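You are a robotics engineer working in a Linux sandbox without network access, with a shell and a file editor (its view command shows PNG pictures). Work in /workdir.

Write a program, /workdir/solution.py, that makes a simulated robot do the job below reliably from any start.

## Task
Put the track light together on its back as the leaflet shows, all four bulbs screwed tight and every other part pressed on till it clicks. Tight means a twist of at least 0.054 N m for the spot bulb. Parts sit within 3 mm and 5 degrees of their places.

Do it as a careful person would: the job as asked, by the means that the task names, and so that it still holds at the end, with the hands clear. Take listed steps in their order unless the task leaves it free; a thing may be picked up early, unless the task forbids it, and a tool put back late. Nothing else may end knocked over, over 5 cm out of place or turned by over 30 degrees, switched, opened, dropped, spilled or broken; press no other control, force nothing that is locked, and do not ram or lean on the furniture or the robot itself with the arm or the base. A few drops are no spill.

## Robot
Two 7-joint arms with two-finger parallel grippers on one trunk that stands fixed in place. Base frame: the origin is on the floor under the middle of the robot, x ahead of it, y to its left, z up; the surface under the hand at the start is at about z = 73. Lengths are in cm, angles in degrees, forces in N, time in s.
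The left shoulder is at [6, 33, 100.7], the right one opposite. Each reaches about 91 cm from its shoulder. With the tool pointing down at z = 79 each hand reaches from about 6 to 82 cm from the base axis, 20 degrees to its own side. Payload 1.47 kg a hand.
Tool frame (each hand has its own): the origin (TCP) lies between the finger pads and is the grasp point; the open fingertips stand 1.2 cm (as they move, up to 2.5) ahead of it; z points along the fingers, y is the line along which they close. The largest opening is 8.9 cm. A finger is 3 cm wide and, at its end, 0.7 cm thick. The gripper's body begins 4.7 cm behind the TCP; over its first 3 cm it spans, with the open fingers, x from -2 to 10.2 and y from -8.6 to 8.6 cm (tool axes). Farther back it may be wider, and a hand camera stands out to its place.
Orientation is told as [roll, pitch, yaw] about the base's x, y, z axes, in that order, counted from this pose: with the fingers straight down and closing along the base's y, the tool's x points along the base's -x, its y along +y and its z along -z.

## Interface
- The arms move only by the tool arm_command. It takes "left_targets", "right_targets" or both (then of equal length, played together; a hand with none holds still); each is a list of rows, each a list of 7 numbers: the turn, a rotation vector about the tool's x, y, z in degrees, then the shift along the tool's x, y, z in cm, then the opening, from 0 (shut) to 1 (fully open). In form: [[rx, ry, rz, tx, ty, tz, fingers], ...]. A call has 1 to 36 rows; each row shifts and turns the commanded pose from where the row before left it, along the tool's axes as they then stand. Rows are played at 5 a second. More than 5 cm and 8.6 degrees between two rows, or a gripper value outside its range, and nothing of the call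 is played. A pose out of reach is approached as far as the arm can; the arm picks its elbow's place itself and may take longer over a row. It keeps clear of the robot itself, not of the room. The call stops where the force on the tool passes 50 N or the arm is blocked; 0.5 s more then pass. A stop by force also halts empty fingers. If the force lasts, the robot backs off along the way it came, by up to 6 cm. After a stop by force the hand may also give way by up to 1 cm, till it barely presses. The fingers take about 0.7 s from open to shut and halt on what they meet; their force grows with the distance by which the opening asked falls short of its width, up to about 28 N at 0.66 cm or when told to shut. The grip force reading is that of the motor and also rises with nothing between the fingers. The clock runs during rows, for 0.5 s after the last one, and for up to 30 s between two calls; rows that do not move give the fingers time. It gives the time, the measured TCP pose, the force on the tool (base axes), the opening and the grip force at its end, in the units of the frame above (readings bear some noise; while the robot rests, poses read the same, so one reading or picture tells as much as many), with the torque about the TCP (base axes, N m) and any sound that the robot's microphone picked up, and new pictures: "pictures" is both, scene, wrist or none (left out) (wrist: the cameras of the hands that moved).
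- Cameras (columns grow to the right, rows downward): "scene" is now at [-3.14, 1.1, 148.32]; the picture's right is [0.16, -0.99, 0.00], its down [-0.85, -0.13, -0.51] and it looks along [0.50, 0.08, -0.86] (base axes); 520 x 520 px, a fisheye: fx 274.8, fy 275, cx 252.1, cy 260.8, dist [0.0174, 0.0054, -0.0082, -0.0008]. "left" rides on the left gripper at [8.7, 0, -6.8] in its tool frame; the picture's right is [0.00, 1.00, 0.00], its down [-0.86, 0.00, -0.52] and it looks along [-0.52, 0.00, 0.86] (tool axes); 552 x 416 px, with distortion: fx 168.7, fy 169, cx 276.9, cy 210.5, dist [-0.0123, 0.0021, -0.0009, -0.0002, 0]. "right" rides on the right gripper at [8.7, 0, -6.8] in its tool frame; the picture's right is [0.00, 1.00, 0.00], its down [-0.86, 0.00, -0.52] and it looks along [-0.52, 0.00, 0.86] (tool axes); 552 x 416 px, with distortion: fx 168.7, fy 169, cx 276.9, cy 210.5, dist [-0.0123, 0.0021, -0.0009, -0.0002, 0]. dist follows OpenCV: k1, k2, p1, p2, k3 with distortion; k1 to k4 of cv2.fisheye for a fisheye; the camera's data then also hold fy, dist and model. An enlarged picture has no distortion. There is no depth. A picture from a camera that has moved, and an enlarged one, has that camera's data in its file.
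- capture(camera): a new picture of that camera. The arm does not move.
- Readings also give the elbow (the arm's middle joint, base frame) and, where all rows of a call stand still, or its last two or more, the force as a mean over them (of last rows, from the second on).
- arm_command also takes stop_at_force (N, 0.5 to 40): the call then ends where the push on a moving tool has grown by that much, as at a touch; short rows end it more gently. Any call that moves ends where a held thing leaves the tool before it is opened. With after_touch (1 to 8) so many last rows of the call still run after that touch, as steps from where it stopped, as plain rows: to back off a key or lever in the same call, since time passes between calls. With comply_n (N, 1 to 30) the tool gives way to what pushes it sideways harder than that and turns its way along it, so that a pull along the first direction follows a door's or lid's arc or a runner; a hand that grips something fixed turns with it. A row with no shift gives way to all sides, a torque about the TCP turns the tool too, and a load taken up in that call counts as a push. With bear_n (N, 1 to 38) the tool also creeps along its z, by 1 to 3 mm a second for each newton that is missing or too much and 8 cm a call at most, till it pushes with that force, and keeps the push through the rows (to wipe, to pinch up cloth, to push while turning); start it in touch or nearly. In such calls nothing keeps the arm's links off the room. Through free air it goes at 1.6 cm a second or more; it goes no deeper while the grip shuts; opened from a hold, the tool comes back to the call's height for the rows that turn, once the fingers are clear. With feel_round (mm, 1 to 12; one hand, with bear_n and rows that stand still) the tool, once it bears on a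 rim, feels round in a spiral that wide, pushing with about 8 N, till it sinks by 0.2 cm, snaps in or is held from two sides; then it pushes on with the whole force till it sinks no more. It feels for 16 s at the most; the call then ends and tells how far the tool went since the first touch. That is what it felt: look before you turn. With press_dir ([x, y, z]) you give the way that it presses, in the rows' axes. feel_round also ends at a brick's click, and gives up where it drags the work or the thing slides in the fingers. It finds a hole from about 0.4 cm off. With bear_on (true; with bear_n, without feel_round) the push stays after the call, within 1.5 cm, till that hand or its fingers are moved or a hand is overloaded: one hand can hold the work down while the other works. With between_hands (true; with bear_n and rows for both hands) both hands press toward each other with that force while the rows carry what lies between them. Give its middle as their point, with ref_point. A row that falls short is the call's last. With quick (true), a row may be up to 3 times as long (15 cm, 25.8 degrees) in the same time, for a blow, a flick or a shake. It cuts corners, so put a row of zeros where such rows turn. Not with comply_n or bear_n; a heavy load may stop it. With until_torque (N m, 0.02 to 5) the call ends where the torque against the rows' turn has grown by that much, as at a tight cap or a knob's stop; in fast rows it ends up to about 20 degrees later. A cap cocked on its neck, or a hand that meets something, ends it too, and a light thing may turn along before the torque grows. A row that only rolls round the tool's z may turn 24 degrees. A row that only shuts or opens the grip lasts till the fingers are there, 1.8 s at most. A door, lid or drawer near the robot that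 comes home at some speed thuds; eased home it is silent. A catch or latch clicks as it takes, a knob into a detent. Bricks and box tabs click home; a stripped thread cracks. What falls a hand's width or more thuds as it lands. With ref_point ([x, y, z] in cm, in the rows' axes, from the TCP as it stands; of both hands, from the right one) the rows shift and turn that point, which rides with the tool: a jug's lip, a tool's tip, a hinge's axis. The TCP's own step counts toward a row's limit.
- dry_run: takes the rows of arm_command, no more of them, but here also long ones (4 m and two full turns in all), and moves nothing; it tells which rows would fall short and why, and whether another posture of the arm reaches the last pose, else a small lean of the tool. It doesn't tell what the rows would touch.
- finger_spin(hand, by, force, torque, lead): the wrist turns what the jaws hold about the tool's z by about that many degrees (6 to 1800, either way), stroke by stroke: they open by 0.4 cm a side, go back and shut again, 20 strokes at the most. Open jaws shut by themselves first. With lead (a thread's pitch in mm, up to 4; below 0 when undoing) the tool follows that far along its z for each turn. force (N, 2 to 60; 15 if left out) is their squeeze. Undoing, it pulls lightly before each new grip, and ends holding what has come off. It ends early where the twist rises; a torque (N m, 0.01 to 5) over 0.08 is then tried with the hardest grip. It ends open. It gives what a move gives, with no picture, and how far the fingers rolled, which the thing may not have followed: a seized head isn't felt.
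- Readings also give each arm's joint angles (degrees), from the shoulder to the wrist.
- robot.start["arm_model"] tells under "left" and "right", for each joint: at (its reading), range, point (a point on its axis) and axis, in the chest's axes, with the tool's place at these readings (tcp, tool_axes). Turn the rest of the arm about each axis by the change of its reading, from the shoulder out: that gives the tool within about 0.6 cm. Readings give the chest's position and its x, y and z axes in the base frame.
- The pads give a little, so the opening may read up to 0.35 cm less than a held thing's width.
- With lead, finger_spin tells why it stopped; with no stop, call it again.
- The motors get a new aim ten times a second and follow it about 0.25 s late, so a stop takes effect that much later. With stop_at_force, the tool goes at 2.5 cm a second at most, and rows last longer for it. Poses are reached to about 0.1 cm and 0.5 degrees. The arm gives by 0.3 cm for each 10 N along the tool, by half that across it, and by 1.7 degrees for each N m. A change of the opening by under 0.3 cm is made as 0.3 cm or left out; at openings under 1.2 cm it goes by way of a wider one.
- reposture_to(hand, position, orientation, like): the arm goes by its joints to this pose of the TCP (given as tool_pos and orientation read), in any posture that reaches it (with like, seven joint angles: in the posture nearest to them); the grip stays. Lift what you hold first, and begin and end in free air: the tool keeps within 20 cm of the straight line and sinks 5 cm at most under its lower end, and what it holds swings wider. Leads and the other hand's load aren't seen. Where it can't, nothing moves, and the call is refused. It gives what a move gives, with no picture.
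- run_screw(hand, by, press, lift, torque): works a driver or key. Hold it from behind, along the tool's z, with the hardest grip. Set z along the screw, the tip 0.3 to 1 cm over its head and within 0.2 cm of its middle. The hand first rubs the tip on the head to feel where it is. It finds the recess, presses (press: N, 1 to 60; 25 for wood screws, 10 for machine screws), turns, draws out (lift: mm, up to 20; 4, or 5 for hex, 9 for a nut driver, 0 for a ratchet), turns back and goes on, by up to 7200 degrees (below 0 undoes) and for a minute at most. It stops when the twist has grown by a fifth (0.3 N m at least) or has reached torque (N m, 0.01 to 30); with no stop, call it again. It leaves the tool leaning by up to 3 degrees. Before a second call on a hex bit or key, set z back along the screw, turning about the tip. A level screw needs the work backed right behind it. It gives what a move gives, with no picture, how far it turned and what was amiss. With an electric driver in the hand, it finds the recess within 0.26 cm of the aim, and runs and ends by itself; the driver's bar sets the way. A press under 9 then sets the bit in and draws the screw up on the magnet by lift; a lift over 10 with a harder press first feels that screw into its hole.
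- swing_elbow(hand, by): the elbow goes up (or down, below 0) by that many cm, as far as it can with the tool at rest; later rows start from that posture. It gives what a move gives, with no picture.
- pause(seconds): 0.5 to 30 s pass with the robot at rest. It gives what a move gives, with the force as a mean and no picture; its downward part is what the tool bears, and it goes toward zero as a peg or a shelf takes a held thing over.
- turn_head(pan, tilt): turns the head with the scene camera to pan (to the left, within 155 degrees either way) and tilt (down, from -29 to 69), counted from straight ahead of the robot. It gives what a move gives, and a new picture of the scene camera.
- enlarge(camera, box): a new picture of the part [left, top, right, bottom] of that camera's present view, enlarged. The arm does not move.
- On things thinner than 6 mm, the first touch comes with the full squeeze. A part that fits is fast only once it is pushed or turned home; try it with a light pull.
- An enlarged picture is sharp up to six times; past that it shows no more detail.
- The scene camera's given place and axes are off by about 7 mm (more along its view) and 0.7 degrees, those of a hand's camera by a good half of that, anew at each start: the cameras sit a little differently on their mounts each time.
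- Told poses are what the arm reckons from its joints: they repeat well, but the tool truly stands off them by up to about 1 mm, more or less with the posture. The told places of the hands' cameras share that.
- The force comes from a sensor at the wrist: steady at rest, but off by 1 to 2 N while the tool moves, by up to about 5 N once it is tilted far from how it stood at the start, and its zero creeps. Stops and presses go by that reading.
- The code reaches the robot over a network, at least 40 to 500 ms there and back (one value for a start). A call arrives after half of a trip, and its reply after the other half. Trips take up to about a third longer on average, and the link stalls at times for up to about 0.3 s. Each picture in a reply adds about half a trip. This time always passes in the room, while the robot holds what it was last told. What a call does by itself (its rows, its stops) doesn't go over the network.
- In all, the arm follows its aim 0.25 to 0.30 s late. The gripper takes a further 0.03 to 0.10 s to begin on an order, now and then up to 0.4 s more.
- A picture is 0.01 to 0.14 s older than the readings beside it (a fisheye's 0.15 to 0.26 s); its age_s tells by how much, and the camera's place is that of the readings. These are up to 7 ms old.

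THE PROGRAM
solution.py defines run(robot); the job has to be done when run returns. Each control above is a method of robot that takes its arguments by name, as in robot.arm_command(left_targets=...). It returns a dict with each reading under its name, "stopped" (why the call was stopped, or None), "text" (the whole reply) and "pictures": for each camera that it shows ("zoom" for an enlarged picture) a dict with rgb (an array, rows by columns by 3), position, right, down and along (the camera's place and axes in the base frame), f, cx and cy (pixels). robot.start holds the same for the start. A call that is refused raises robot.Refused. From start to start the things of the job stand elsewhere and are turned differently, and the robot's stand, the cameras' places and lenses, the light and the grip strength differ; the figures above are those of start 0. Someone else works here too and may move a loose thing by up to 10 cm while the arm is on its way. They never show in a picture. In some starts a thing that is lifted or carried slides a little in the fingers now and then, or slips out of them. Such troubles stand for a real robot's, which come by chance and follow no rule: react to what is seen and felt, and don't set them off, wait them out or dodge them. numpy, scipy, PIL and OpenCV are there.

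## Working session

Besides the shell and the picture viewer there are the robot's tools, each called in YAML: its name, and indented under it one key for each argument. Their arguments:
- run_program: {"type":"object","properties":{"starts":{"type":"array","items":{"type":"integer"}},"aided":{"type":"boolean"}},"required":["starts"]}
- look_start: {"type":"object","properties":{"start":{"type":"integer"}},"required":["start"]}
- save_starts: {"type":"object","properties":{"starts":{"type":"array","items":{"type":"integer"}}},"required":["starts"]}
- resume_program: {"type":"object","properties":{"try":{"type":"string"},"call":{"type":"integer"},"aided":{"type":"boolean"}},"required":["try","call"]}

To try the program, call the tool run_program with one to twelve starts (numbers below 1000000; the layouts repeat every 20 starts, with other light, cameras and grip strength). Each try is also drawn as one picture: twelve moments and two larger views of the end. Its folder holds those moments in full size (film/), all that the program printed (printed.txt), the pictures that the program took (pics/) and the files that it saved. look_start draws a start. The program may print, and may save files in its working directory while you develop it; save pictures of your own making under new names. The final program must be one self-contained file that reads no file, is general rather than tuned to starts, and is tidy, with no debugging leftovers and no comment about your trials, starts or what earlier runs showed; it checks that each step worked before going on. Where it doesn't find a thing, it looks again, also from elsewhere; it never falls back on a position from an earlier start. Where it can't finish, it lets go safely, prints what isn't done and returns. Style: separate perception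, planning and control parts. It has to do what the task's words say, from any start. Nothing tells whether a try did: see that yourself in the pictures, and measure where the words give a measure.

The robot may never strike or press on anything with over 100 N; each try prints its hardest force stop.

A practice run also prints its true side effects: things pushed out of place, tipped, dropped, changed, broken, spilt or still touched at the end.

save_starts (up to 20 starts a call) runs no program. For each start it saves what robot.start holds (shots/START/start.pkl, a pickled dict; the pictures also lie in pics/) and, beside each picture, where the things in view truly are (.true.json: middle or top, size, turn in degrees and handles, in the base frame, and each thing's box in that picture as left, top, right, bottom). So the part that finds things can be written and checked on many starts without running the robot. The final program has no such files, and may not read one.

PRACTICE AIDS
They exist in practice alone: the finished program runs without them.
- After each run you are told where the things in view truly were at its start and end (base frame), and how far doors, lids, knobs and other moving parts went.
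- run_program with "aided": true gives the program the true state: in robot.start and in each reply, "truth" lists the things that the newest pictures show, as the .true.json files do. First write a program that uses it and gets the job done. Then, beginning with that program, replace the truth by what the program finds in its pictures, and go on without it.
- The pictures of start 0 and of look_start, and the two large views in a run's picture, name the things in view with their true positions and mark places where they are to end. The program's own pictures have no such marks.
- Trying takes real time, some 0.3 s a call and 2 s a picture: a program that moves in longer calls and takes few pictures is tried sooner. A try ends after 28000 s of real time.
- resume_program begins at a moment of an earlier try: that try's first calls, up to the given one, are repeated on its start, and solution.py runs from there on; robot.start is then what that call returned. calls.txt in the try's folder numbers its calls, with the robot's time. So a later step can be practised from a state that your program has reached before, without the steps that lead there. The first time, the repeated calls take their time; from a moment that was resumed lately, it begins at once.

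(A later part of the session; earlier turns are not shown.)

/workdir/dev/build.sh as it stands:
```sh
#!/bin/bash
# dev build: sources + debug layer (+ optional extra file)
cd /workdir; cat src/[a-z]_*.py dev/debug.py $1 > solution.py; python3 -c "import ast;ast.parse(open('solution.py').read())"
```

```bash
cd /workdir && cat src/e_planning.py
```

```text
# ==================================================================================================
# Planning
# ==================================================================================================

TABLE = 73.0                                # the table's height, roughly
DOWN = np.diag([-1.0, 1.0, -1.0, 1.0])      # the tool's axes with the fingers straight down
FULL_OPENING = 8.89
PALM = 4.7                                  # from the TCP back to the gripper's body
PLAY = 1.6                                  # by how much the open fingers are wider than a part
MEETING = np.array([46.0, 0.0, 103.0])      # where one hand passes a part to the other
LEANING = 12.0                              # the tilt that the wrist alone can take out of a part
HEAD, FOOT = 1, -1                          # the two ends of a part


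def tips_ahead(opening):
    """How far the fingertips stand ahead of the TCP; they swing out as the fingers shut."""
    return np.sqrt(5.5 ** 2 - (3.55 - (FULL_OPENING - opening) / 2) ** 2) - 3.0


def gripper_shape(opening):
    tips = tips_ahead(opening)
    return Shape([Block(4.2, 12, -9, -PALM, spacing=9)]
                 + [Block(3, 1.4, -PALM, tips, y=side * (opening / 2 + 0.72), spacing=9)
                    for side in (-1, 1)])


def pointing_down(x, y, z, yaw):
    return upright(x, y, z, yaw) @ DOWN


def at_height(pose, z):
    return shift(z=z - pose[2, 3]) @ pose


def reach_left(side, point):
    """By how many cm the arm on that side (1 left, -1 right) could reach past a point below it."""
    flange = point + 24.7 * UP - [6, 33 * side, 100.7]
    to_other_arm = 20 + side * point[1]
    return min(64.8 - np.hypot(flange[2], np.linalg.norm(flange[:2]) - 7.6), to_other_arm)


def within_reach(side, pose):
    """The tool pose, drawn in toward the shoulder if the arm doesn't reach it."""
    while reach_left(side, pose[:3, 3]) < 0.3 and pose[0, 3] > 45:
        pose = shift(-0.5, 0.15 * side) @ pose
    return pose


@dataclass(eq=False)
class Part:
    kind: Kind
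    pose: np.ndarray
    place: float = None         # where along the track it is fast, once it is

    @property
    def middle(self):
        return carry(self.pose, self.kind.middle)

    @property
    def points(self):
        return carry(self.pose, self.kind.shape.edges[:, :3])

    @property
    def top(self):
        return self.points[:, 2].max()

    @property
    def bottom(self):
        return self.points[:, 2].min()

    def way_to(self, pose):
        """The level distance by which its middle would move if it lay at that pose."""
        return float(np.linalg.norm((carry(pose, self.kind.middle) - self.middle)[:2]))

    def distance(self, points):
        """How far the points lie outside of its footprint."""
        local = carry(turn(z=-yaw_of(self.pose)), points - self.middle)[..., :2]
        if self.kind.round or not stands(self.pose):
            radius = self.kind.radius if stands(self.pose) else 0.55 * max(self.kind.size)
            return np.linalg.norm(local, axis=-1) - radius
        out = np.abs(local) - np.array(self.kind.size[:2]) / 2
        return np.linalg.norm(np.maximum(out, 0), axis=-1) + np.minimum(out.max(axis=-1), 0)


@dataclass
class Scene:
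    """What is known of the work."""
    mat: float                  # the height of what the work lies on
    track: Part = None
    parts: list = field(default_factory=list)
    laid_out: list = field(default_factory=list)    # all things as first seen, stands and all
    failed_grips: list = field(default_factory=list)    # since a part was last taken

    def things(self, but=None):
        return [thing for thing in [self.track] + self.parts if thing not in (None, but)]

    def loose(self, kind):
        return [part for part in self.parts if part.kind is kind and part.place is None]

    def fitted(self, kind, place):
        if kind is TRACK:
            return self.track
        return next((p for p in self.parts if p.kind is kind and p.place == place), None)

    def open_places(self, kind):
        return [place for place in kind.places if not self.fitted(kind, place)]

    def missing(self, kind):
        return len(kind.places) - sum(part.kind is kind for part in self.parts)

    def extent(self, border):
        """The lowest and highest (x, y) of the things as they were laid out, widened."""
        middles = np.array([thing.middle[:2] for thing in self.laid_out])
        return middles.min(axis=0) - border, middles.max(axis=0) + border

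    def taken(self, part, room):
        """Whether something else is known to come that near to the part's middle."""
        return any(thing.distance(part.middle) < room and thing.top > part.middle[2] - 0.5
                   for thing in self.things(part))

    def covers(self, point, border):
        low, high = self.extent(border)
        return all(low < point[:2]) and all(point[:2] < high)

    def plausible(self, part):
        """Whether a part can be there: near the work, and not inside the mat or another thing."""
        sunk = self.covers(part.middle, 2) and part.bottom < self.mat - 0.5
        return self.covers(part.middle, 18) and not sunk and not self.taken(part, -0.3)

    def blockers(self, point, but=None):
        return [(thing.kind.shape, thing.pose) for thing in self.things(but)
                if thing.distance(point) < 8]

    def move_track(self, pose):
        """Takes the track to lie at the pose, with all that is fast on it."""
        old = self.track.pose
        turned = wrap(yaw_of(pose) - yaw_of(old), 180)
        change = upright(*pose[:3, 3], yaw_of(old) + turned) @ inverse(old)
        for thing in [self.track] + [part for part in self.parts if part.place is not None]:
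            thing.pose = change @ thing.pose

    def home(self, kind, place):
        """The pose of a part that is home at the place, going by the part that takes it."""
        base = self.fitted(GOES_ON[kind], place)
        x, y, z = carry(base.pose, [place if base is self.track else 0, 0, 0])
        return upright(x, y, z + kind.rise - base.kind.rise, yaw_of(self.track.pose))

    def fallen(self, part):
        """The pose of a part that has dropped straight down, if it has stayed on its foot."""
        homes = [self.home(part.kind, place) for place in self.open_places(part.kind)]
        z = max([self.mat] + [home[2, 3] + 0.5 for home in homes if gap(home, part.pose) < 0.5])
        return upright(*part.middle[:2], z, yaw_of(part.pose))

    def travel_height(self, start, end, below, but=None):
        """The TCP's height for going from start to end, with fingers or load `below` under it."""
        line = np.linspace(start[:3, 3], end[:3, 3], 40)
        height = self.mat + 4.5 + below
        for thing in self.things(but):
            may_be_shifted = thing.place is None and thing is not self.track
            distance = thing.distance(line).min() - 10 * may_be_shifted
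            if distance < 6:
                height = max(height, thing.top + 1.5 + below)
            elif distance < 13:
                height = max(height, thing.top + 1.5 - PALM)
        return height


# Grips

@dataclass
class Grip:
    tool: np.ndarray
    width: float                    # of what comes between the pads
    opening: float = FULL_OPENING   # with which the fingers get there
    end: int = None                 # the end that is held, if the other stays free for a hand

    def is_like(self, other):
        return gap(self.tool, other.tool) < 0.7 and abs(self.tool[:3, 1] @ other.tool[:3, 1]) > 0.97


def working_yaws(side, yaw):
    """The tool yaws that close the same way and suit the wrist; camera toward the middle first."""
    off = wrap(side * yaw - 90, 180)
    return [side * (90 + extra) for extra in (off, off + 180) if -65 <= extra <= 150]


def room_for(scene, part, grip):
    """How far the open gripper stays from all other things; below 0 where such a grip failed."""
    outside, tips = grip.opening / 2 + 0.9, tips_ahead(grip.opening)
    fingers = [(x, side * (outside + flare), tips - up)
               for x, side in product((-1.5, 0, 1.5), (-1, 1))
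               for up, flare in ((0, -0.8), (0, 0), (2, 0.6), (4, 1.8))]
    body = [*product((-2, 2), (-7, -3, 3, 7), [-PALM]), *product((6, 10), (-3, 3), [-PALM])]
    points = carry(grip.tool, fingers + body)
    room = min((np.maximum(thing.distance(points), points[:, 2] - thing.top).min()
                for thing in scene.things(part) if thing.distance(part.middle) < 14), default=14)
    failures = sum(grip.is_like(failed) for failed in scene.failed_grips)
    return min(room, 0) - 0.3 * failures if failures else room


def roomiest(scene, part, grips):
    """The first of the grips with room enough, or else the best, with the opening for it."""
    best, most = None, -np.inf
    for play, grip in product((PLAY, 1.1, 0.7), grips):
        grip = replace(grip, opening=min(grip.width + play, FULL_OPENING))
        room = room_for(scene, part, grip)
        if room > most:
            best, most = grip, room
        if most > 0.3:
            break
    return best


def plan_grip(scene, side, part):
    """The grip with which a standing part is taken to be put on."""
    kind, (x, y, z), width = part.kind, part.pose[:3, 3], part.kind.size[1]
    along = yaw_of(scene.track.pose if kind.round else part.pose)
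    turns = (0, -20, 20, -40, 40, -60, 60, 90) if kind.round else (0,)
    z += kind.tips + tips_ahead(width)
    return roomiest(scene, part, [Grip(pointing_down(x, y, z, yaw), width) for extra in turns
                                  for yaw in working_yaws(side, along + side * extra)])


def end_limit(kind, end):
    """The height on a part that fingers at that end keep to, so that two hands can hold it."""
    return kind.foot[2] if end == FOOT else max(kind.tips, kind.foot[2] + 0.4)


def end_width(kind, end, across):
    """The width of a part's end in that direction of its frame."""
    return (kind.foot if end == FOOT else kind.size)[np.argmax(np.abs(across))]


def upper_end(part):
    return HEAD if tilt_of(part.pose) < 105 else FOOT


def grips_from_above(side, tips, across, width, end=None):
    """The grips with the fingertips about a point, closing in that direction."""
    return [Grip(pointing_down(*tips + tips_ahead(width) * UP, yaw), width, end=end)
            for yaw in working_yaws(side, np.degrees(np.arctan2(-across[0], across[1])))]


def end_grips(side, part, back=0.0):
    """Grips across the upper end of a part that lies in any way, or `back` cm off it."""
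    kind, end, axes = part.kind, upper_end(part), part.pose[:3, :3]
    outward = end * axes[:, 2]
    lean = np.degrees(np.arccos(np.clip(outward[2], -1, 1)))
    if not kind.round:
        level = min(np.abs(axes[2, :2])) + 0.15
        closings = [axis for axis in axes.T[1::-1] if abs(axis[2]) < level]
        closings = closings[:1] if (kind, end) == (COVER, FOOT) else closings   # its ends are open
    elif lean > LEANING:
        closings = [np.cross(UP, outward)]
    else:
        closings = [] if back else [turn(z=yaw)[:3, 0] for yaw in range(0, 180, 30)]
    grips = []
    for across in closings:
        aside = unit(np.cross(across, UP))
        aside *= np.sign(aside @ outward) or 1
        # The fingers' inner corner goes as deep as gives the pads the most to hold.
        deeper = np.cos(np.radians(lean)) * aside - np.sin(np.radians(lean)) * UP
        corner = (carry(part.pose, end_limit(kind, end) * UP)
                  + np.interp(lean, (0, 50, 90), (-1.5, 0.4, 0.8)) * deeper)
        tips = corner + (1.5 - back) * aside
        tips[2] = max(tips[2], part.bottom + 0.35)
        width = end_width(kind, HEAD if back and lean > LEANING else end, across @ axes)
        grips += grips_from_above(side, tips, across, width, None if back else end)
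    return grips


def lengthwise_grips(side, part):
    """Grips that shut on the head and the foot of a part that lies level."""
    along, width = part.pose[:3, 2], part.kind.size[2]
    if abs(tilt_of(part.pose) - 90) > LEANING or width + PLAY > FULL_OPENING:
        return []
    spots = [part.middle + off * np.cross(along, UP) - 0.9 * UP for off in (0, 1, -1)]
    return [grip for tips in spots for grip in grips_from_above(side, tips, along, width)]


def plan_pick(scene, side, part):
    """A grip on a part that lies in any way: on its upper end, or else wherever there is room."""
    on_end = abs(part.pose[2, 2]) > np.cos(np.radians(LEANING))
    backs = (0, 1.2, -1.2) if on_end else (0, 1.2, 2.4)
    grips = [grip for back in backs for grip in end_grips(side, part, back)]
    return roomiest(scene, part, grips + lengthwise_grips(side, part))


def squeezed(part, tool):
    """The part's pose in the tool's frame once the pads have centred and squared it."""
    held = inverse(tool) @ part.pose
    across = held[1, :3]
    on_round_side = part.kind.round and abs(across[2]) < 0.7
    across = held[:3, :3] @ unit(across * [1, 1, 0] if on_round_side else np.round(across))
    x, _, z = middle = carry(held, part.kind.middle)
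    return shift(x, 0, z) @ turn(*np.degrees(np.cross(across, [0, 1, 0]))) @ shift(*-middle) @ held


def overhang(kind, held):
    """How far a held part reaches ahead of the TCP."""
    return carry(held, kind.shape.edges[:, :3])[:, 2].max()


def plan_setting(side, kind, held, home):
    """The tool pose that brings a held part to its home, with the wrist in a good position."""
    turned = yaw_of(DOWN @ held)        # of the part against the tool
    yaw = working_yaws(side, yaw_of(home) - (0 if kind.round else turned))[0]
    return upright(*home[:3, 3], yaw + turned) @ inverse(held)


# Passing a part from hand to hand

def plan_passes(part, grip):
    """The ends by which the hands take over a picked part in turn, till one has it by its head."""
    if tilt_of(part.pose) < LEANING or grip.end is None:
        return ()
    return (FOOT, HEAD) if grip.end == HEAD else (HEAD,)


def plan_offer(side, kind, held, end):
    """The tool pose that holds out that end of a part, level and toward the other arm."""
    tools = []
    for sign in 1, -1:
        tools.append(shift(*MEETING))
        tools[-1][:3, :3] = Rotation.align_vectors(
            [(0, -side, 0), (sign, 0, 0)], [end * held[:3, 2], (0, 1, 0)])[0].as_matrix()
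    tool = min(tools, key=lambda tool: tool[2, 2] + 0.2 * tool[2, 0])
    return tool @ shift(*-carry(held, kind.foot[2] * UP))


def plan_taking_over(part, giver, end):
    """The grip on that end of a part that is held out; the camera points away from the giver."""
    kind, axes = part.kind, part.pose[:3, :3]
    across = unit(giver[:3, 1] @ axes * [1, 1, 0])
    if not kind.round:
        across = np.round(across) if end == FOOT else np.array([0, 1, 0])
    width = end_width(kind, end, across)
    yaw = np.degrees(np.arctan2(-across[0], across[1]))
    z = end_limit(kind, end) + end * tips_ahead(width)
    # The cover's ends are open, so there the fingers go for its lower leg.
    y = -2.3 * np.sign(axes[2, 1]) if kind is COVER and across[0] else 0
    tools = [part.pose @ upright(0, y, z, yaw + extra) @ (DOWN if end == HEAD else np.eye(4))
             for extra in (0, 180)]
    tool = max(tools, key=lambda tool: tool[0, 0] - tool[2, 0])
    return Grip(tool, width, min(width + PLAY, FULL_OPENING))


# Setting a part down

def plan_putting_down(side, kind, held, spot):
    """The tool pose that brings a held part to rest on the spot, on its foot if it is held so."""
    if tilt_of(DOWN @ held) < LEANING:
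        return plan_setting(side, kind, held, spot)
    tool = pointing_down(*spot[:3, 3], working_yaws(side, yaw_of(spot))[0])
    return tool @ shift(*-carry(held, kind.middle)[:2], -overhang(kind, held))


def plan_putting_aside(scene, side, part, held):
    """The tool pose that sets a held part down where there is room to take it up again.

    That is within the other arm's reach too, if this one gets to no place for it.
    """
    scene = replace(scene, parts=[other for other in scene.parts if other is not part])
    kind, width = part.kind, end_width(part.kind, HEAD, held[1, :3])
    card_stands = [thing for thing in scene.laid_out if thing.kind in (ADAPTER, BULB)]
    clutter = KDTree(np.vstack([thing.points[:, :2] for thing in scene.things() + card_stands]))
    sides = [side] if nearest_place(scene, side, kind) is not None else [1, -1]
    spots = sorted((spot for spot in product(*map(np.arange, *scene.extent(0)), [scene.mat])
                    if all(reach_left(arm, spot + 10 * UP) > 2 for arm in sides)),
                   key=lambda spot: -clutter.query(spot[:2])[0])

    def room(tool):
        there = Part(kind, tool @ held)
        again = (plan_grip(scene, side, there) if tilt_of(there.pose) < LEANING
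                 else roomiest(scene, there, end_grips(side, there)))
        return min(clutter.query(there.points[:, :2])[0].min(), room_for(scene, there, again),
                   room_for(scene, there, Grip(tool, width, width + PLAY)))

    along = yaw_of(scene.track.pose)
    return max((plan_putting_down(side, kind, held, upright(*spot, along + extra))
                for spot, extra in product(spots[:100], (0, 90))), key=room)


# What to do next, and where to look

def spare_reach(side, kind, pose):
    return reach_left(side, pose[:3, 3] + (kind.tips + 6) * UP)


def plan_next(scene, kind, last_side):
    """The (side, part, place) to do next: outer places first, short ways, few changes of arm."""
    options = []
    for side, part in product((1, -1), scene.loose(kind)):
        if not stands(part.pose) or room_for(scene, part, plan_grip(scene, side, part)) < -0.1:
            continue
        for place in scene.open_places(kind):
            home = scene.home(kind, place)
            spare = min(spare_reach(side, kind, pose) for pose in (part.pose, home))
            way = gap(part.pose, home)
            cost = (way - 2 * abs(place) - 0.5 * side * home[1, 3] - min(spare, 8)
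                    + 60 * (side != last_side) + 100 * (side * home[1, 3] < -6)
                    - 300 * (way < 1))          # one that sits there already comes first
            if spare > 0:
                options.append((cost, side, part, place))
    return min(options, key=lambda option: option[0])[1:] if options else None


def nearest_place(scene, side, kind):
    """The open place that an arm reaches most easily, if it reaches one."""
    spares = {place: spare_reach(side, kind, scene.home(kind, place))
              for place in scene.open_places(kind)}
    return max(spares, key=spares.get) if max(spares.values()) > 0 else None


def plan_place(scene, side, kind, held):
    """A place that a part can be taken to as it is held, if there is one."""
    square = tilt_of(DOWN @ held) < LEANING and (kind.round or abs(held[1, 1]) > 0.9)
    return nearest_place(scene, side, kind) if square and abs(held[0, 3]) < 0.7 else None


def side_for(point, last_side):
    """The arm that is to work at the point."""
    if last_side * point[1] > -6 and reach_left(last_side, point + 8 * UP) > 0:
        return last_side
    return 1 if point[1] > 0 else -1


def parking_pose(side, farther=0):
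    return pointing_down(43, (30 + farther) * side, 105, 90 * side)


def survey_poses(side, attempt):
    """Tool poses that see one arm's half of the work; each attempt looks from elsewhere."""
    x, z = ((57, 102), (50, 104), (62, 100))[attempt]
    return [pointing_down(x, y * side, z, 90 * side) for y in (18 - 3 * attempt, 36 - 2 * attempt)]


def stereo_poses(side, point, height):
    """Two tool poses, side by side and within reach, whose camera looks down on the point."""
    far = within_reach(side, pointing_down(*point + [5, 4 * side, height], 90 * side))
    return [shift(x=-10) @ far, far]


def search_spots(scene, near):
    """The middles of squares to look through: round a point first, then all over the work."""
    low, high = scene.extent(-2)
    xs, ys = (np.linspace(a, b, int((b - a) / (3 * TILE)) + 2) for a, b in zip(low, high))
    spots = sorted(product(xs, ys), key=lambda spot: np.linalg.norm(spot - near[:2]))
    return [np.array([*spot, z]) for spot, z in product([near[:2]] + spots, (scene.mat, TABLE))
            if z > TABLE or not scene.covers(np.array(spot), -1.5 * TILE)]


def calibration_offsets(side):
    """Tool poses, counted from a point, that see it from far and near, turned about each axis."""
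    return [pointing_down(0, 0, 0, side * (90 + yaw)) @ turn(roll, pitch) @ inverse(shift(*seen_at))
            for yaw, roll, pitch, seen_at in ((0, 0, 0, (3, 0, 19)), (0, 0, 0, (7, 0, 8)),
                                              (0, 20, 0, (2, 0, 10)), (70, 0, 0, (2, 0, 8)),
                                              (0, -20, 0, (2, 0, 10)), (-50, 0, 0, (2, 0, 8)),
                                              (0, 0, 20, (2, 0, 10)), (0, 0, -20, (2, 0, 10)))]
```

```bash
cd /workdir && cat src/g_job.py
```

```text
# ==================================================================================================
# The job
# ==================================================================================================

WORK_AREA = (57, 0), (32, 56)       # middle and half size of what the two arms reach
SURVEY_BOX = (96, 0, 456, 270)      # the part of a hand camera's view that is clear of the gripper
TIGHT = 0.054                       # N m
THREAD_LEAD = 3.4                   # mm
SURE_FIND = 0.56                    # the match that ends the search for a missing part
LIKELY_FIND = 0.4                   # and the least that is tried once all has been searched
MOST_SETBACKS = 8                   # in a row, before the job is given up


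class Job:
    def __init__(self, robot):
        self.arms = {1: Arm(robot, "left"), -1: Arm(robot, "right")}
        self.arm = self.arms[-1]        # the arm at work; the other one is parked
        self.scene = Scene(mat=TABLE)
        self.load = None                # the part in the fingers
        self.held = None                # its pose in the tool's frame
        self.way_back = None            # the tool pose that sets it down again
        self.lost_at = None             # where a missing part was last seen
        self.finds = []                 # where searches have found missing parts before
        self.track_in_doubt = False

    # Getting about

    def below(self):
        """How far the fingers or their load reach under the TCP."""
        return max(tips_ahead(2), overhang(self.load.kind, self.held) if self.load else 0)

    def travel(self, goal, stay_up=False):
        """Goes up, over everything on the way, and down to the goal."""
        arm, other = self.arm, self.arms[-self.arm.side]
        if goal[1, 3] * other.side > 9:
            other.move(parking_pose(other.side, farther=12), rest=0)
        z = self.scene.travel_height(arm.aim, goal, self.below(), self.load)
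        way = [within_reach(arm.side, at_height(end, max(z, end[2, 3]))) for end in (arm.aim, goal)]
        arm.move(*way, step=4.5 if self.load is None else 3.5)
        if not stay_up and z > goal[2, 3]:
            arm.move(goal, step=2.0, guarded=True)

    def park(self):
        arm = self.arm
        self.travel(parking_pose(arm.side))
        if abs(arm.read("joint angles")[2]) > 15:
            arm.reposture(parking_pose(arm.side))

    def use(self, side):
        if self.arm.side != side:
            self.park()
            self.arm = self.arms[side]

    # Finding things

    def survey(self):
        """Calibrates both cameras, and finds the track and the parts."""
        for side in -1, 1:
            self.arms[side].reposture(parking_pose(side))
        self.scene.mat = float(np.mean([self.calibrate(side) for side in (-1, 1)]))
        pose, views = self.find_track()
        self.scene.track = Part(TRACK, pose)
        self.add_parts(views)
        self.lost_at = self.scene.track.middle

    def overview(self, side, attempt):
        self.use(side)
        views = []
        for pose in survey_poses(side, attempt):
            self.travel(pose)
            blockers = [(part.kind.shape, part.pose) for part in self.scene.parts]
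            views.append(self.arm.view(SURVEY_BOX, blockers))
        return views

    def calibrate(self, side):
        """Finds how an arm's camera sits, from a bulb on its side; gives the mat's height."""
        for attempt in range(3):
            bulb = best_of(find_in_depth(BULB, view, TABLE + up, (52, 22 * side), (18, 20))
                           for view, up in product(self.overview(side, attempt), (-0.5, 2, 4.5)))
            face = self.sight(carry(bulb.pose, BULB.face * UP)) if bulb.match > FAR_MATCH else None
            if face is not None:
                return face[2] - BULB.face
            self.arm.mount = np.eye(4)
        raise Trouble(f"the {self.arm.name} camera finds no bulb to be calibrated on")

    def sight(self, face):
        """Looks at a bulb's face from all round, and gives its place if the views agree."""
        arm, sightings = self.arm, []
        for offset in calibration_offsets(arm.side):
            arm.move(shift(*face) @ offset)
            view = arm.view_of([face], 4.5)
            fit = find_in_depth(BULB, view, face[2] - BULB.face, face, (2.5, 2.5))
            sighting = view.told, carry(inverse(view.pose) @ fit.pose, BULB.face * UP)
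            mount, place, miss = solve_mount(sightings + [sighting])
            if fit.match > NEAR_MATCH and miss < 0.07:
                arm.mount, face = mount, place
                sightings.append(sighting)
            elif not sightings:
                break
        arm.move(pointing_down(*face + 18 * UP, 90 * arm.side), rest=0)
        return face if len(sightings) >= 6 else None

    def find_track(self):
        """Gives the track's pose, and the views of the whole work that show it."""
        for attempt in range(3):
            first = self.arm.side
            views = self.overview(first, attempt) + self.overview(-first, attempt)
            fit = find_upright(TRACK, views, self.scene.mat, *WORK_AREA)[0]
            if self.scene.track:
                fit = best_of([fit, refine_track(self.scene.track.pose, views)])
            if fit.match > FAR_MATCH:
                return fit.pose, views
        raise Trouble("the track isn't found")

    def add_parts(self, views):
        """Adds to the scene the parts that the views show, the plainest ones last."""
        scene = self.scene
        for kind in HOLDER, SHADE, BULB, COVER, ADAPTER, CONNECTOR, STOP:
            for fit in find_upright(kind, views, scene.mat, *WORK_AREA, len(kind.places) + 3):
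                part = Part(kind, fit.pose)
                taken = scene.taken(part, min(kind.size[:2]) / 2 - 0.5)
                if fit.match > FAR_MATCH and scene.missing(kind) and not taken:
                    scene.parts.append(part)
        scene.laid_out = [Part(thing.kind, thing.pose) for thing in scene.things()]

    def candidates(self, kind, point, hunches):
        """Fits of a part round a point, from two views in which all known things are left out.

        The views are from afar, or from close by if there are hunches about its pose.
        """
        scene, views, close = self.scene, [], bool(hunches)
        self.use(side_for(point, self.arm.side))
        for pose in stereo_poses(self.arm.side, point, 12 if close else 24):
            self.travel(pose, stay_up=True)
            blockers = scene.blockers(point)
            views.append(self.arm.view_of([point + 2 * UP], 8 if close else 16, blockers))
            for thing in scene.things():
                views[-1].explain(thing.kind.shape, thing.pose)
        return [fit for fit in find_anyhow(kind, views, point, 1 if close else 3, hunches)
                if fit.match > FAINT_MATCH and scene.plausible(Part(kind, fit.pose))]

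    def findings(self, kind):
        """Looks all over for a missing part, and gives a close fit of all that may be it."""
        examined = []
        for spot in search_spots(self.scene, self.lost_at):
            hunches = [fit.pose for fit in self.candidates(kind, spot, [])[:6]]
            for hunch in hunches:
                point = np.r_[carry(hunch, kind.middle)[:2], spot[2]]
                if all(np.linalg.norm((point - other) * [1, 1, 2]) > 2.5 for other in examined):
                    examined.append(point)
                    yield from self.candidates(kind, point, hunches)[:1]

    def weighed(self, kind, fit):
        """A find counts more near where the part was, and less where one has come to nothing."""
        part = Part(kind, fit.pose)
        near = part.distance(self.lost_at) < 10
        tried = sum(part.way_to(find.pose) < 1.5 for find in self.finds if find.kind is kind)
        return Fit(fit.pose, fit.match + 0.05 * near - 0.05 * tried)

    def search(self, kind):
        fit = first_good((self.weighed(kind, fit) for fit in self.findings(kind)), SURE_FIND)
        if fit is None or fit.match < LIKELY_FIND:
            raise GivenUp(f"one {kind.name} is nowhere to be seen")
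        pose = upright(*fit.pose[:3, 3], yaw_of(fit.pose)) if stands(fit.pose) else fit.pose
        self.scene.parts.append(Part(kind, pose))
        self.finds.append(Part(kind, pose))

    def lose(self, part, why):
        self.scene.parts.remove(part)
        self.lost_at = part.middle
        raise Trouble(why)

    # Looking closely

    def look_at(self, part, margin):
        return self.arm.view_of(part.points, margin, self.scene.blockers(part.middle, part))

    def measure_loose(self, part):
        """Sees anew where a part is that is about to be taken, and gives how far off it was."""
        fit = find_again(part.kind, part.pose, self.look_at(part, 1.2))
        off = part.way_to(fit.pose)
        if fit.match < (FAR_MATCH if off < 0.35 else GOOD_MATCH):
            self.lose(part, "it isn't where it was")
        part.pose = fit.pose
        return off

    def measure_load(self):
        """Sees anew how the part sits between the fingers."""
        arm, part = self.arm, self.load
        part.pose = self.load_pose()
        view = arm.view_of(part.points, 0.5)
        tool = arm.tool_in(view)
        fit = refine_held(part.kind, tool @ self.held, view)
        if not confirms(fit, tool @ self.held):
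            raise Trouble("it doesn't sit right in the fingers")
        self.held, part.pose = inverse(tool) @ fit.pose, fit.pose

    def measure_base(self, kind, place):
        """Sees anew where the part stands that takes this one."""
        base = self.scene.fitted(GOES_ON[kind], place)
        pivot = np.array([place if base.kind is TRACK else 0, 0, base.kind.face])
        point = carry(base.pose, pivot)
        view = self.arm.view_of([point], 4.2, self.scene.blockers(point, base))
        fit = refine_standing(base.kind, base.pose, view, pivot)
        if not confirms(fit, base.pose):
            self.track_in_doubt = True
            raise Trouble(f"the {base.kind.name} isn't seen where it should be")
        base.pose = fit.pose

    def inspect(self, part, home):
        """Looks how a part sits that was put on, and tells whether it may be home."""
        guess = upright(*home[:3, 3], yaw_of(part.pose))
        view = self.look_at(part, 0.7)
        if part.kind is BULB:
            guess = find_upright(BULB, [view], home[2, 3], home[:2, 3], (1, 1), z_slack=0.5)[0].pose
        fit = refine_standing(part.kind, guess, view, tilt=1.0, z_slack=0.5)
        if fit.match < NEAR_MATCH:
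            return True
        part.pose = fit.pose
        return abs(fit.pose[2, 3] - home[2, 3]) < 0.35

    # Taking a part

    def take(self, part, plan=plan_grip):
        """Grips a loose part as planned, and gives the grip that has worked."""
        arm = self.arm
        for _ in range(3):
            grip = plan(self.scene, arm.side, part)
            arm.opening = grip.opening
            above = at_height(grip.tool, part.top + 1.2 + tips_ahead(grip.opening))
            if gap(arm.aim, above) > 1:
                self.travel(above)
            else:
                arm.move(above, guarded=True)
            arm.check_over(above, 2)
            if self.measure_loose(part) > 0.7:
                continue
            grip = plan(self.scene, arm.side, part)
            if self.straddle(part, grip):
                if arm.shut_on(grip.width):
                    self.load, self.held, self.way_back = part, squeezed(part, arm.pose), arm.pose
                    self.scene.failed_grips.clear()
                    return grip
                arm.open(max(grip.opening, arm.width + 1))
            self.scene.failed_grips.append(grip)
            arm.move(at_height(arm.aim, above[2, 3]), step=2.5)
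        self.lose(part, "it can't be gripped")

    def straddle(self, part, grip):
        """Lowers the open fingers round the part, and tells whether it is still between them."""
        arm = self.arm
        arm.opening = grip.opening
        arm.move(at_height(grip.tool, arm.aim[2, 3]), rest=0)
        if arm.lower(arm.aim[2, 3] - grip.tool[2, 3], 10, 0.5):
            arm.move(shift(z=0.2) @ arm.aim)    # a finger was on something; it may be deep enough
            if arm.aim[2, 3] - tips_ahead(grip.width) > part.top - 0.6:
                return False
        refine = refine_standing if stands(part.pose) else refine_freely
        fit = refine(part.kind, part.pose, self.look_at(part, 0.5))
        there = fit.match > FAR_MATCH and part.way_to(fit.pose) < 0.45
        if there and confirms(fit, part.pose):
            part.pose = fit.pose
        return there

    # Parts that lie, or stand too close to others or too far away

    def pick_up(self, part):
        """Takes a part in any way it can; one that lies goes from hand to hand till it is up."""
        self.use(side_for(part.middle, self.arm.side))
        grip = self.take(part, plan_pick)
        ends = plan_passes(part, grip)
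        if ends:
            self.park()
        for end in ends:
            self.pass_over(end)

    def pass_over(self, end):
        """Passes the load to the other hand, which takes it by that end."""
        giver, taker, part = self.arm, self.arms[-self.arm.side], self.load
        offer = plan_offer(giver.side, part.kind, self.held, end)
        part.pose = offer @ self.held
        grip = plan_taking_over(part, offer, end)
        try:
            giver.reposture(shift(y=12 * giver.side) @ offer)
            taker.reposture(grip.tool @ shift(z=-14))
            taker.opening = grip.opening
            giver.move(offer, step=3.5)
            for back in 6, 3.5:
                taker.move(grip.tool @ shift(z=-back), step=2.5)
                self.measure_offered(giver, taker)
                grip = plan_taking_over(part, giver.pose, end)
            taker.move(grip.tool, step=0.5, guarded=True)
            if not taker.shut_on(grip.width):
                raise Trouble("the other hand doesn't get hold of it")
            self.arm, self.held = taker, squeezed(part, taker.pose)
            self.way_back = plan_putting_aside(self.scene, taker.side, part, self.held)
        finally:
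            self.part_hands()

    def measure_offered(self, giver, taker):
        """Sees how the part that one hand holds out lies before the other."""
        part = self.load
        part.pose = self.load_pose()
        view = taker.view_of(part.points, 0.7, [(gripper_shape(giver.width), giver.pose)])
        fit = refine_freely(part.kind, part.pose, view)
        if fit.match < FAR_MATCH:
            raise Trouble("it doesn't sit right in the fingers")
        self.held, part.pose = inverse(giver.pose) @ fit.pose, fit.pose

    def part_hands(self):
        """Draws the empty hand back from the one that holds the load, and parks both."""
        empty = self.arms[-self.arm.side]
        empty.open(empty.width + PLAY)
        empty.move(empty.aim @ shift(z=-7), step=2.5, rest=0)
        empty.move(shift(y=10 * empty.side) @ empty.aim, rest=0)
        for arm in empty, self.arm:
            arm.reposture(parking_pose(arm.side))

    def put_down(self):
        """Frees the hand: what it still has is set down gently."""
        arm, part = self.arm, self.load
        if arm.width > 0.5:
            hang = 0 if arm.holding else max(part.kind.size)
            self.held = shift(z=hang) @ self.held
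            with suppress(Trouble):     # from wherever the hand gets to, it goes down to a touch
                self.travel(shift(z=1.5 + hang) @ self.way_back)
            arm.lower(arm.aim[2, 3] - self.way_back[2, 3] + 0.5, 4, 0.2)
        self.let_go()
        if tilt_of(part.pose) < LEANING:
            part.pose = self.scene.fallen(part)

    # Putting a part on

    def load_pose(self):
        return self.arm.pose @ self.held

    def height_over(self, home):
        return self.load_pose()[2, 3] - home[2, 3]

    def line_up(self, place):
        """Carries the load to just over where it enters; gives its home."""
        arm, kind, scene = self.arm, self.load.kind, self.scene
        tool = plan_setting(arm.side, kind, self.held, scene.home(kind, place))
        self.travel(shift(z=kind.entry + 3) @ tool @ shift(x=-3.5), stay_up=True)
        arm.check_over(tool, 5.5)
        self.measure_load()
        self.measure_base(kind, place)
        home = scene.home(kind, place)
        tool = plan_setting(arm.side, kind, self.held, home)
        arm.move(at_height(tool, arm.aim[2, 3]), step=2.5, rest=0)
        arm.settle_onto(shift(z=kind.entry + 0.3) @ tool)
        return home

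    def insert(self, home):
        """Lowers the load into the part that takes it, and tells whether it went in."""
        arm, kind = self.arm, self.load.kind
        if kind.entry < 3 or not arm.lower(self.height_over(home) - 1.5, 6, 0.45):
            arm.lower(self.height_over(home) + 0.3, 5, 0.22)
        for radius in 0.22, 0.32, 0.42:
            if self.height_over(home) > kind.catch:
                arm.rub(radius, 4)
        if self.height_over(home) < kind.catch + 0.25:
            arm.bear(kind.push, 10 if kind.push > 10 else 5)
        if self.height_over(home) < kind.catch or arm.clicked:
            return True
        arm.bear(2, 8)      # lifting from a hard push would drag the track along
        return False

    def let_go(self):
        """Opens the fingers, and lifts them clear of the part."""
        arm, part = self.arm, self.load
        part.pose, self.load = self.load_pose(), None
        arm.open(arm.width + PLAY)
        self.rise_over(part)

    def rise_over(self, part):
        arm = self.arm
        z = max(part.top + 2 + tips_ahead(arm.opening), arm.aim[2, 3])
        arm.move(pointing_down(*arm.aim[:2, 3], z, yaw_of(arm.aim)), step=2.5)

    def press_with_tips(self, part, force):
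        arm, kind = self.arm, part.kind
        arm.opening = kind.press_span
        z = part.pose[2, 3] + kind.face + tips_ahead(kind.press_span) + 0.6
        tool = pointing_down(*part.pose[:2, 3], z, yaw_of(arm.aim))
        arm.move(at_height(tool, max(arm.aim[2, 3], z + 1.0)), rest=1)
        arm.settle_onto(tool)
        arm.lower(1.5, 6, 0.25)
        arm.bear(force, 10)
        arm.move(shift(z=2.5) @ tool, step=1.0, rest=0)
        arm.opening = kind.size[1] + PLAY
        self.rise_over(part)

    def press_home(self, home):
        """Lets go of a part that is in, presses it till it clicks, and tells whether it did."""
        part = self.load
        self.let_go()
        for force in 26, 30, 34:
            if self.inspect(part, home) and self.arm.clicked:
                return True
            self.press_with_tips(part, force)
        return self.inspect(part, home) and self.arm.clicked

    def screw_home(self, home):
        """Screws in a bulb that stands in its holder, and tells whether it is down and tight."""
        arm, part, width = self.arm, self.load, BULB.size[1]
        if tilt_of(self.held @ DOWN) > 2.5 or np.linalg.norm(self.held[:2, 3]) > 0.25:
            self.let_go()
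            self.take(part)
        arm.spin(1080, 1.1 * TIGHT, THREAD_LEAD)
        twist = arm.tighten(width, 1.5 * TIGHT)
        self.let_go()
        if self.inspect(part, home) and twist > 1.1 * TIGHT:
            return True
        self.take(part)
        arm.spin(-900, 1.1 * TIGHT, THREAD_LEAD)
        arm.shut_on(width)
        return False

    def install(self, part, place):
        fasten = self.screw_home if part.kind is BULB else self.press_home
        for _ in range(3):
            if self.load is None:
                self.take(part)
            self.arm.clicked = False
            home = self.line_up(place)
            if self.insert(home) and fasten(home):
                part.place = place
                return
        raise Trouble("it doesn't go on")

    # The leaflet's steps

    def advance(self, kind):
        """Puts on one part of the kind, or makes one ready for that; tells whether one went on."""
        scene = self.scene
        if self.load:
            self.put_down()
        if self.track_in_doubt:
            scene.move_track(self.find_track()[0])
            self.track_in_doubt = False
        while scene.missing(kind):
            self.search(kind)
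        choice = plan_next(scene, kind, self.arm.side)
        if choice:
            side, part, place = choice
            self.use(side)
        else:
            part = max(scene.loose(kind), key=lambda part: tilt_of(part.pose))
            self.pick_up(part)
            place = plan_place(scene, self.arm.side, kind, self.held)
        if place is None:
            self.way_back = plan_putting_aside(scene, self.arm.side, part, self.held)
            self.put_down()
            return False
        self.install(part, place)
        return True

    def assemble(self, kind):
        setbacks = 0
        while self.scene.open_places(kind):
            if setbacks == MOST_SETBACKS:
                raise GivenUp(f"one {kind.name} can't be put on")
            try:
                setbacks = 0 if self.advance(kind) else setbacks + 1
            except Trouble as trouble:
                print(f"{kind.name}: {trouble}")
                setbacks += 1

    def finish(self):
        if self.load:
            self.put_down()
        self.park()


def run(robot):
    job = Job(robot)
    try:
        job.survey()
        for kind in LEAFLET_ORDER:
            job.assemble(kind)
    except Exception as reason:     # whatever went wrong, the hand is still to let go safely
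        print(f"Given up: {reason}")
    try:
        job.finish()
    except Trouble as trouble:
        print(f"The hand isn't parked: {trouble}")
    undone = [f"{len(places)} x {kind.name}" for kind in LEAFLET_ORDER
              if (places := job.scene.open_places(kind))]
    print("Not done: " + ", ".join(undone) if undone else "The track light is put together.")
```

```bash
cd /workdir && dev/build.sh dev/x_make.py && echo ok
```

```text
ok
```

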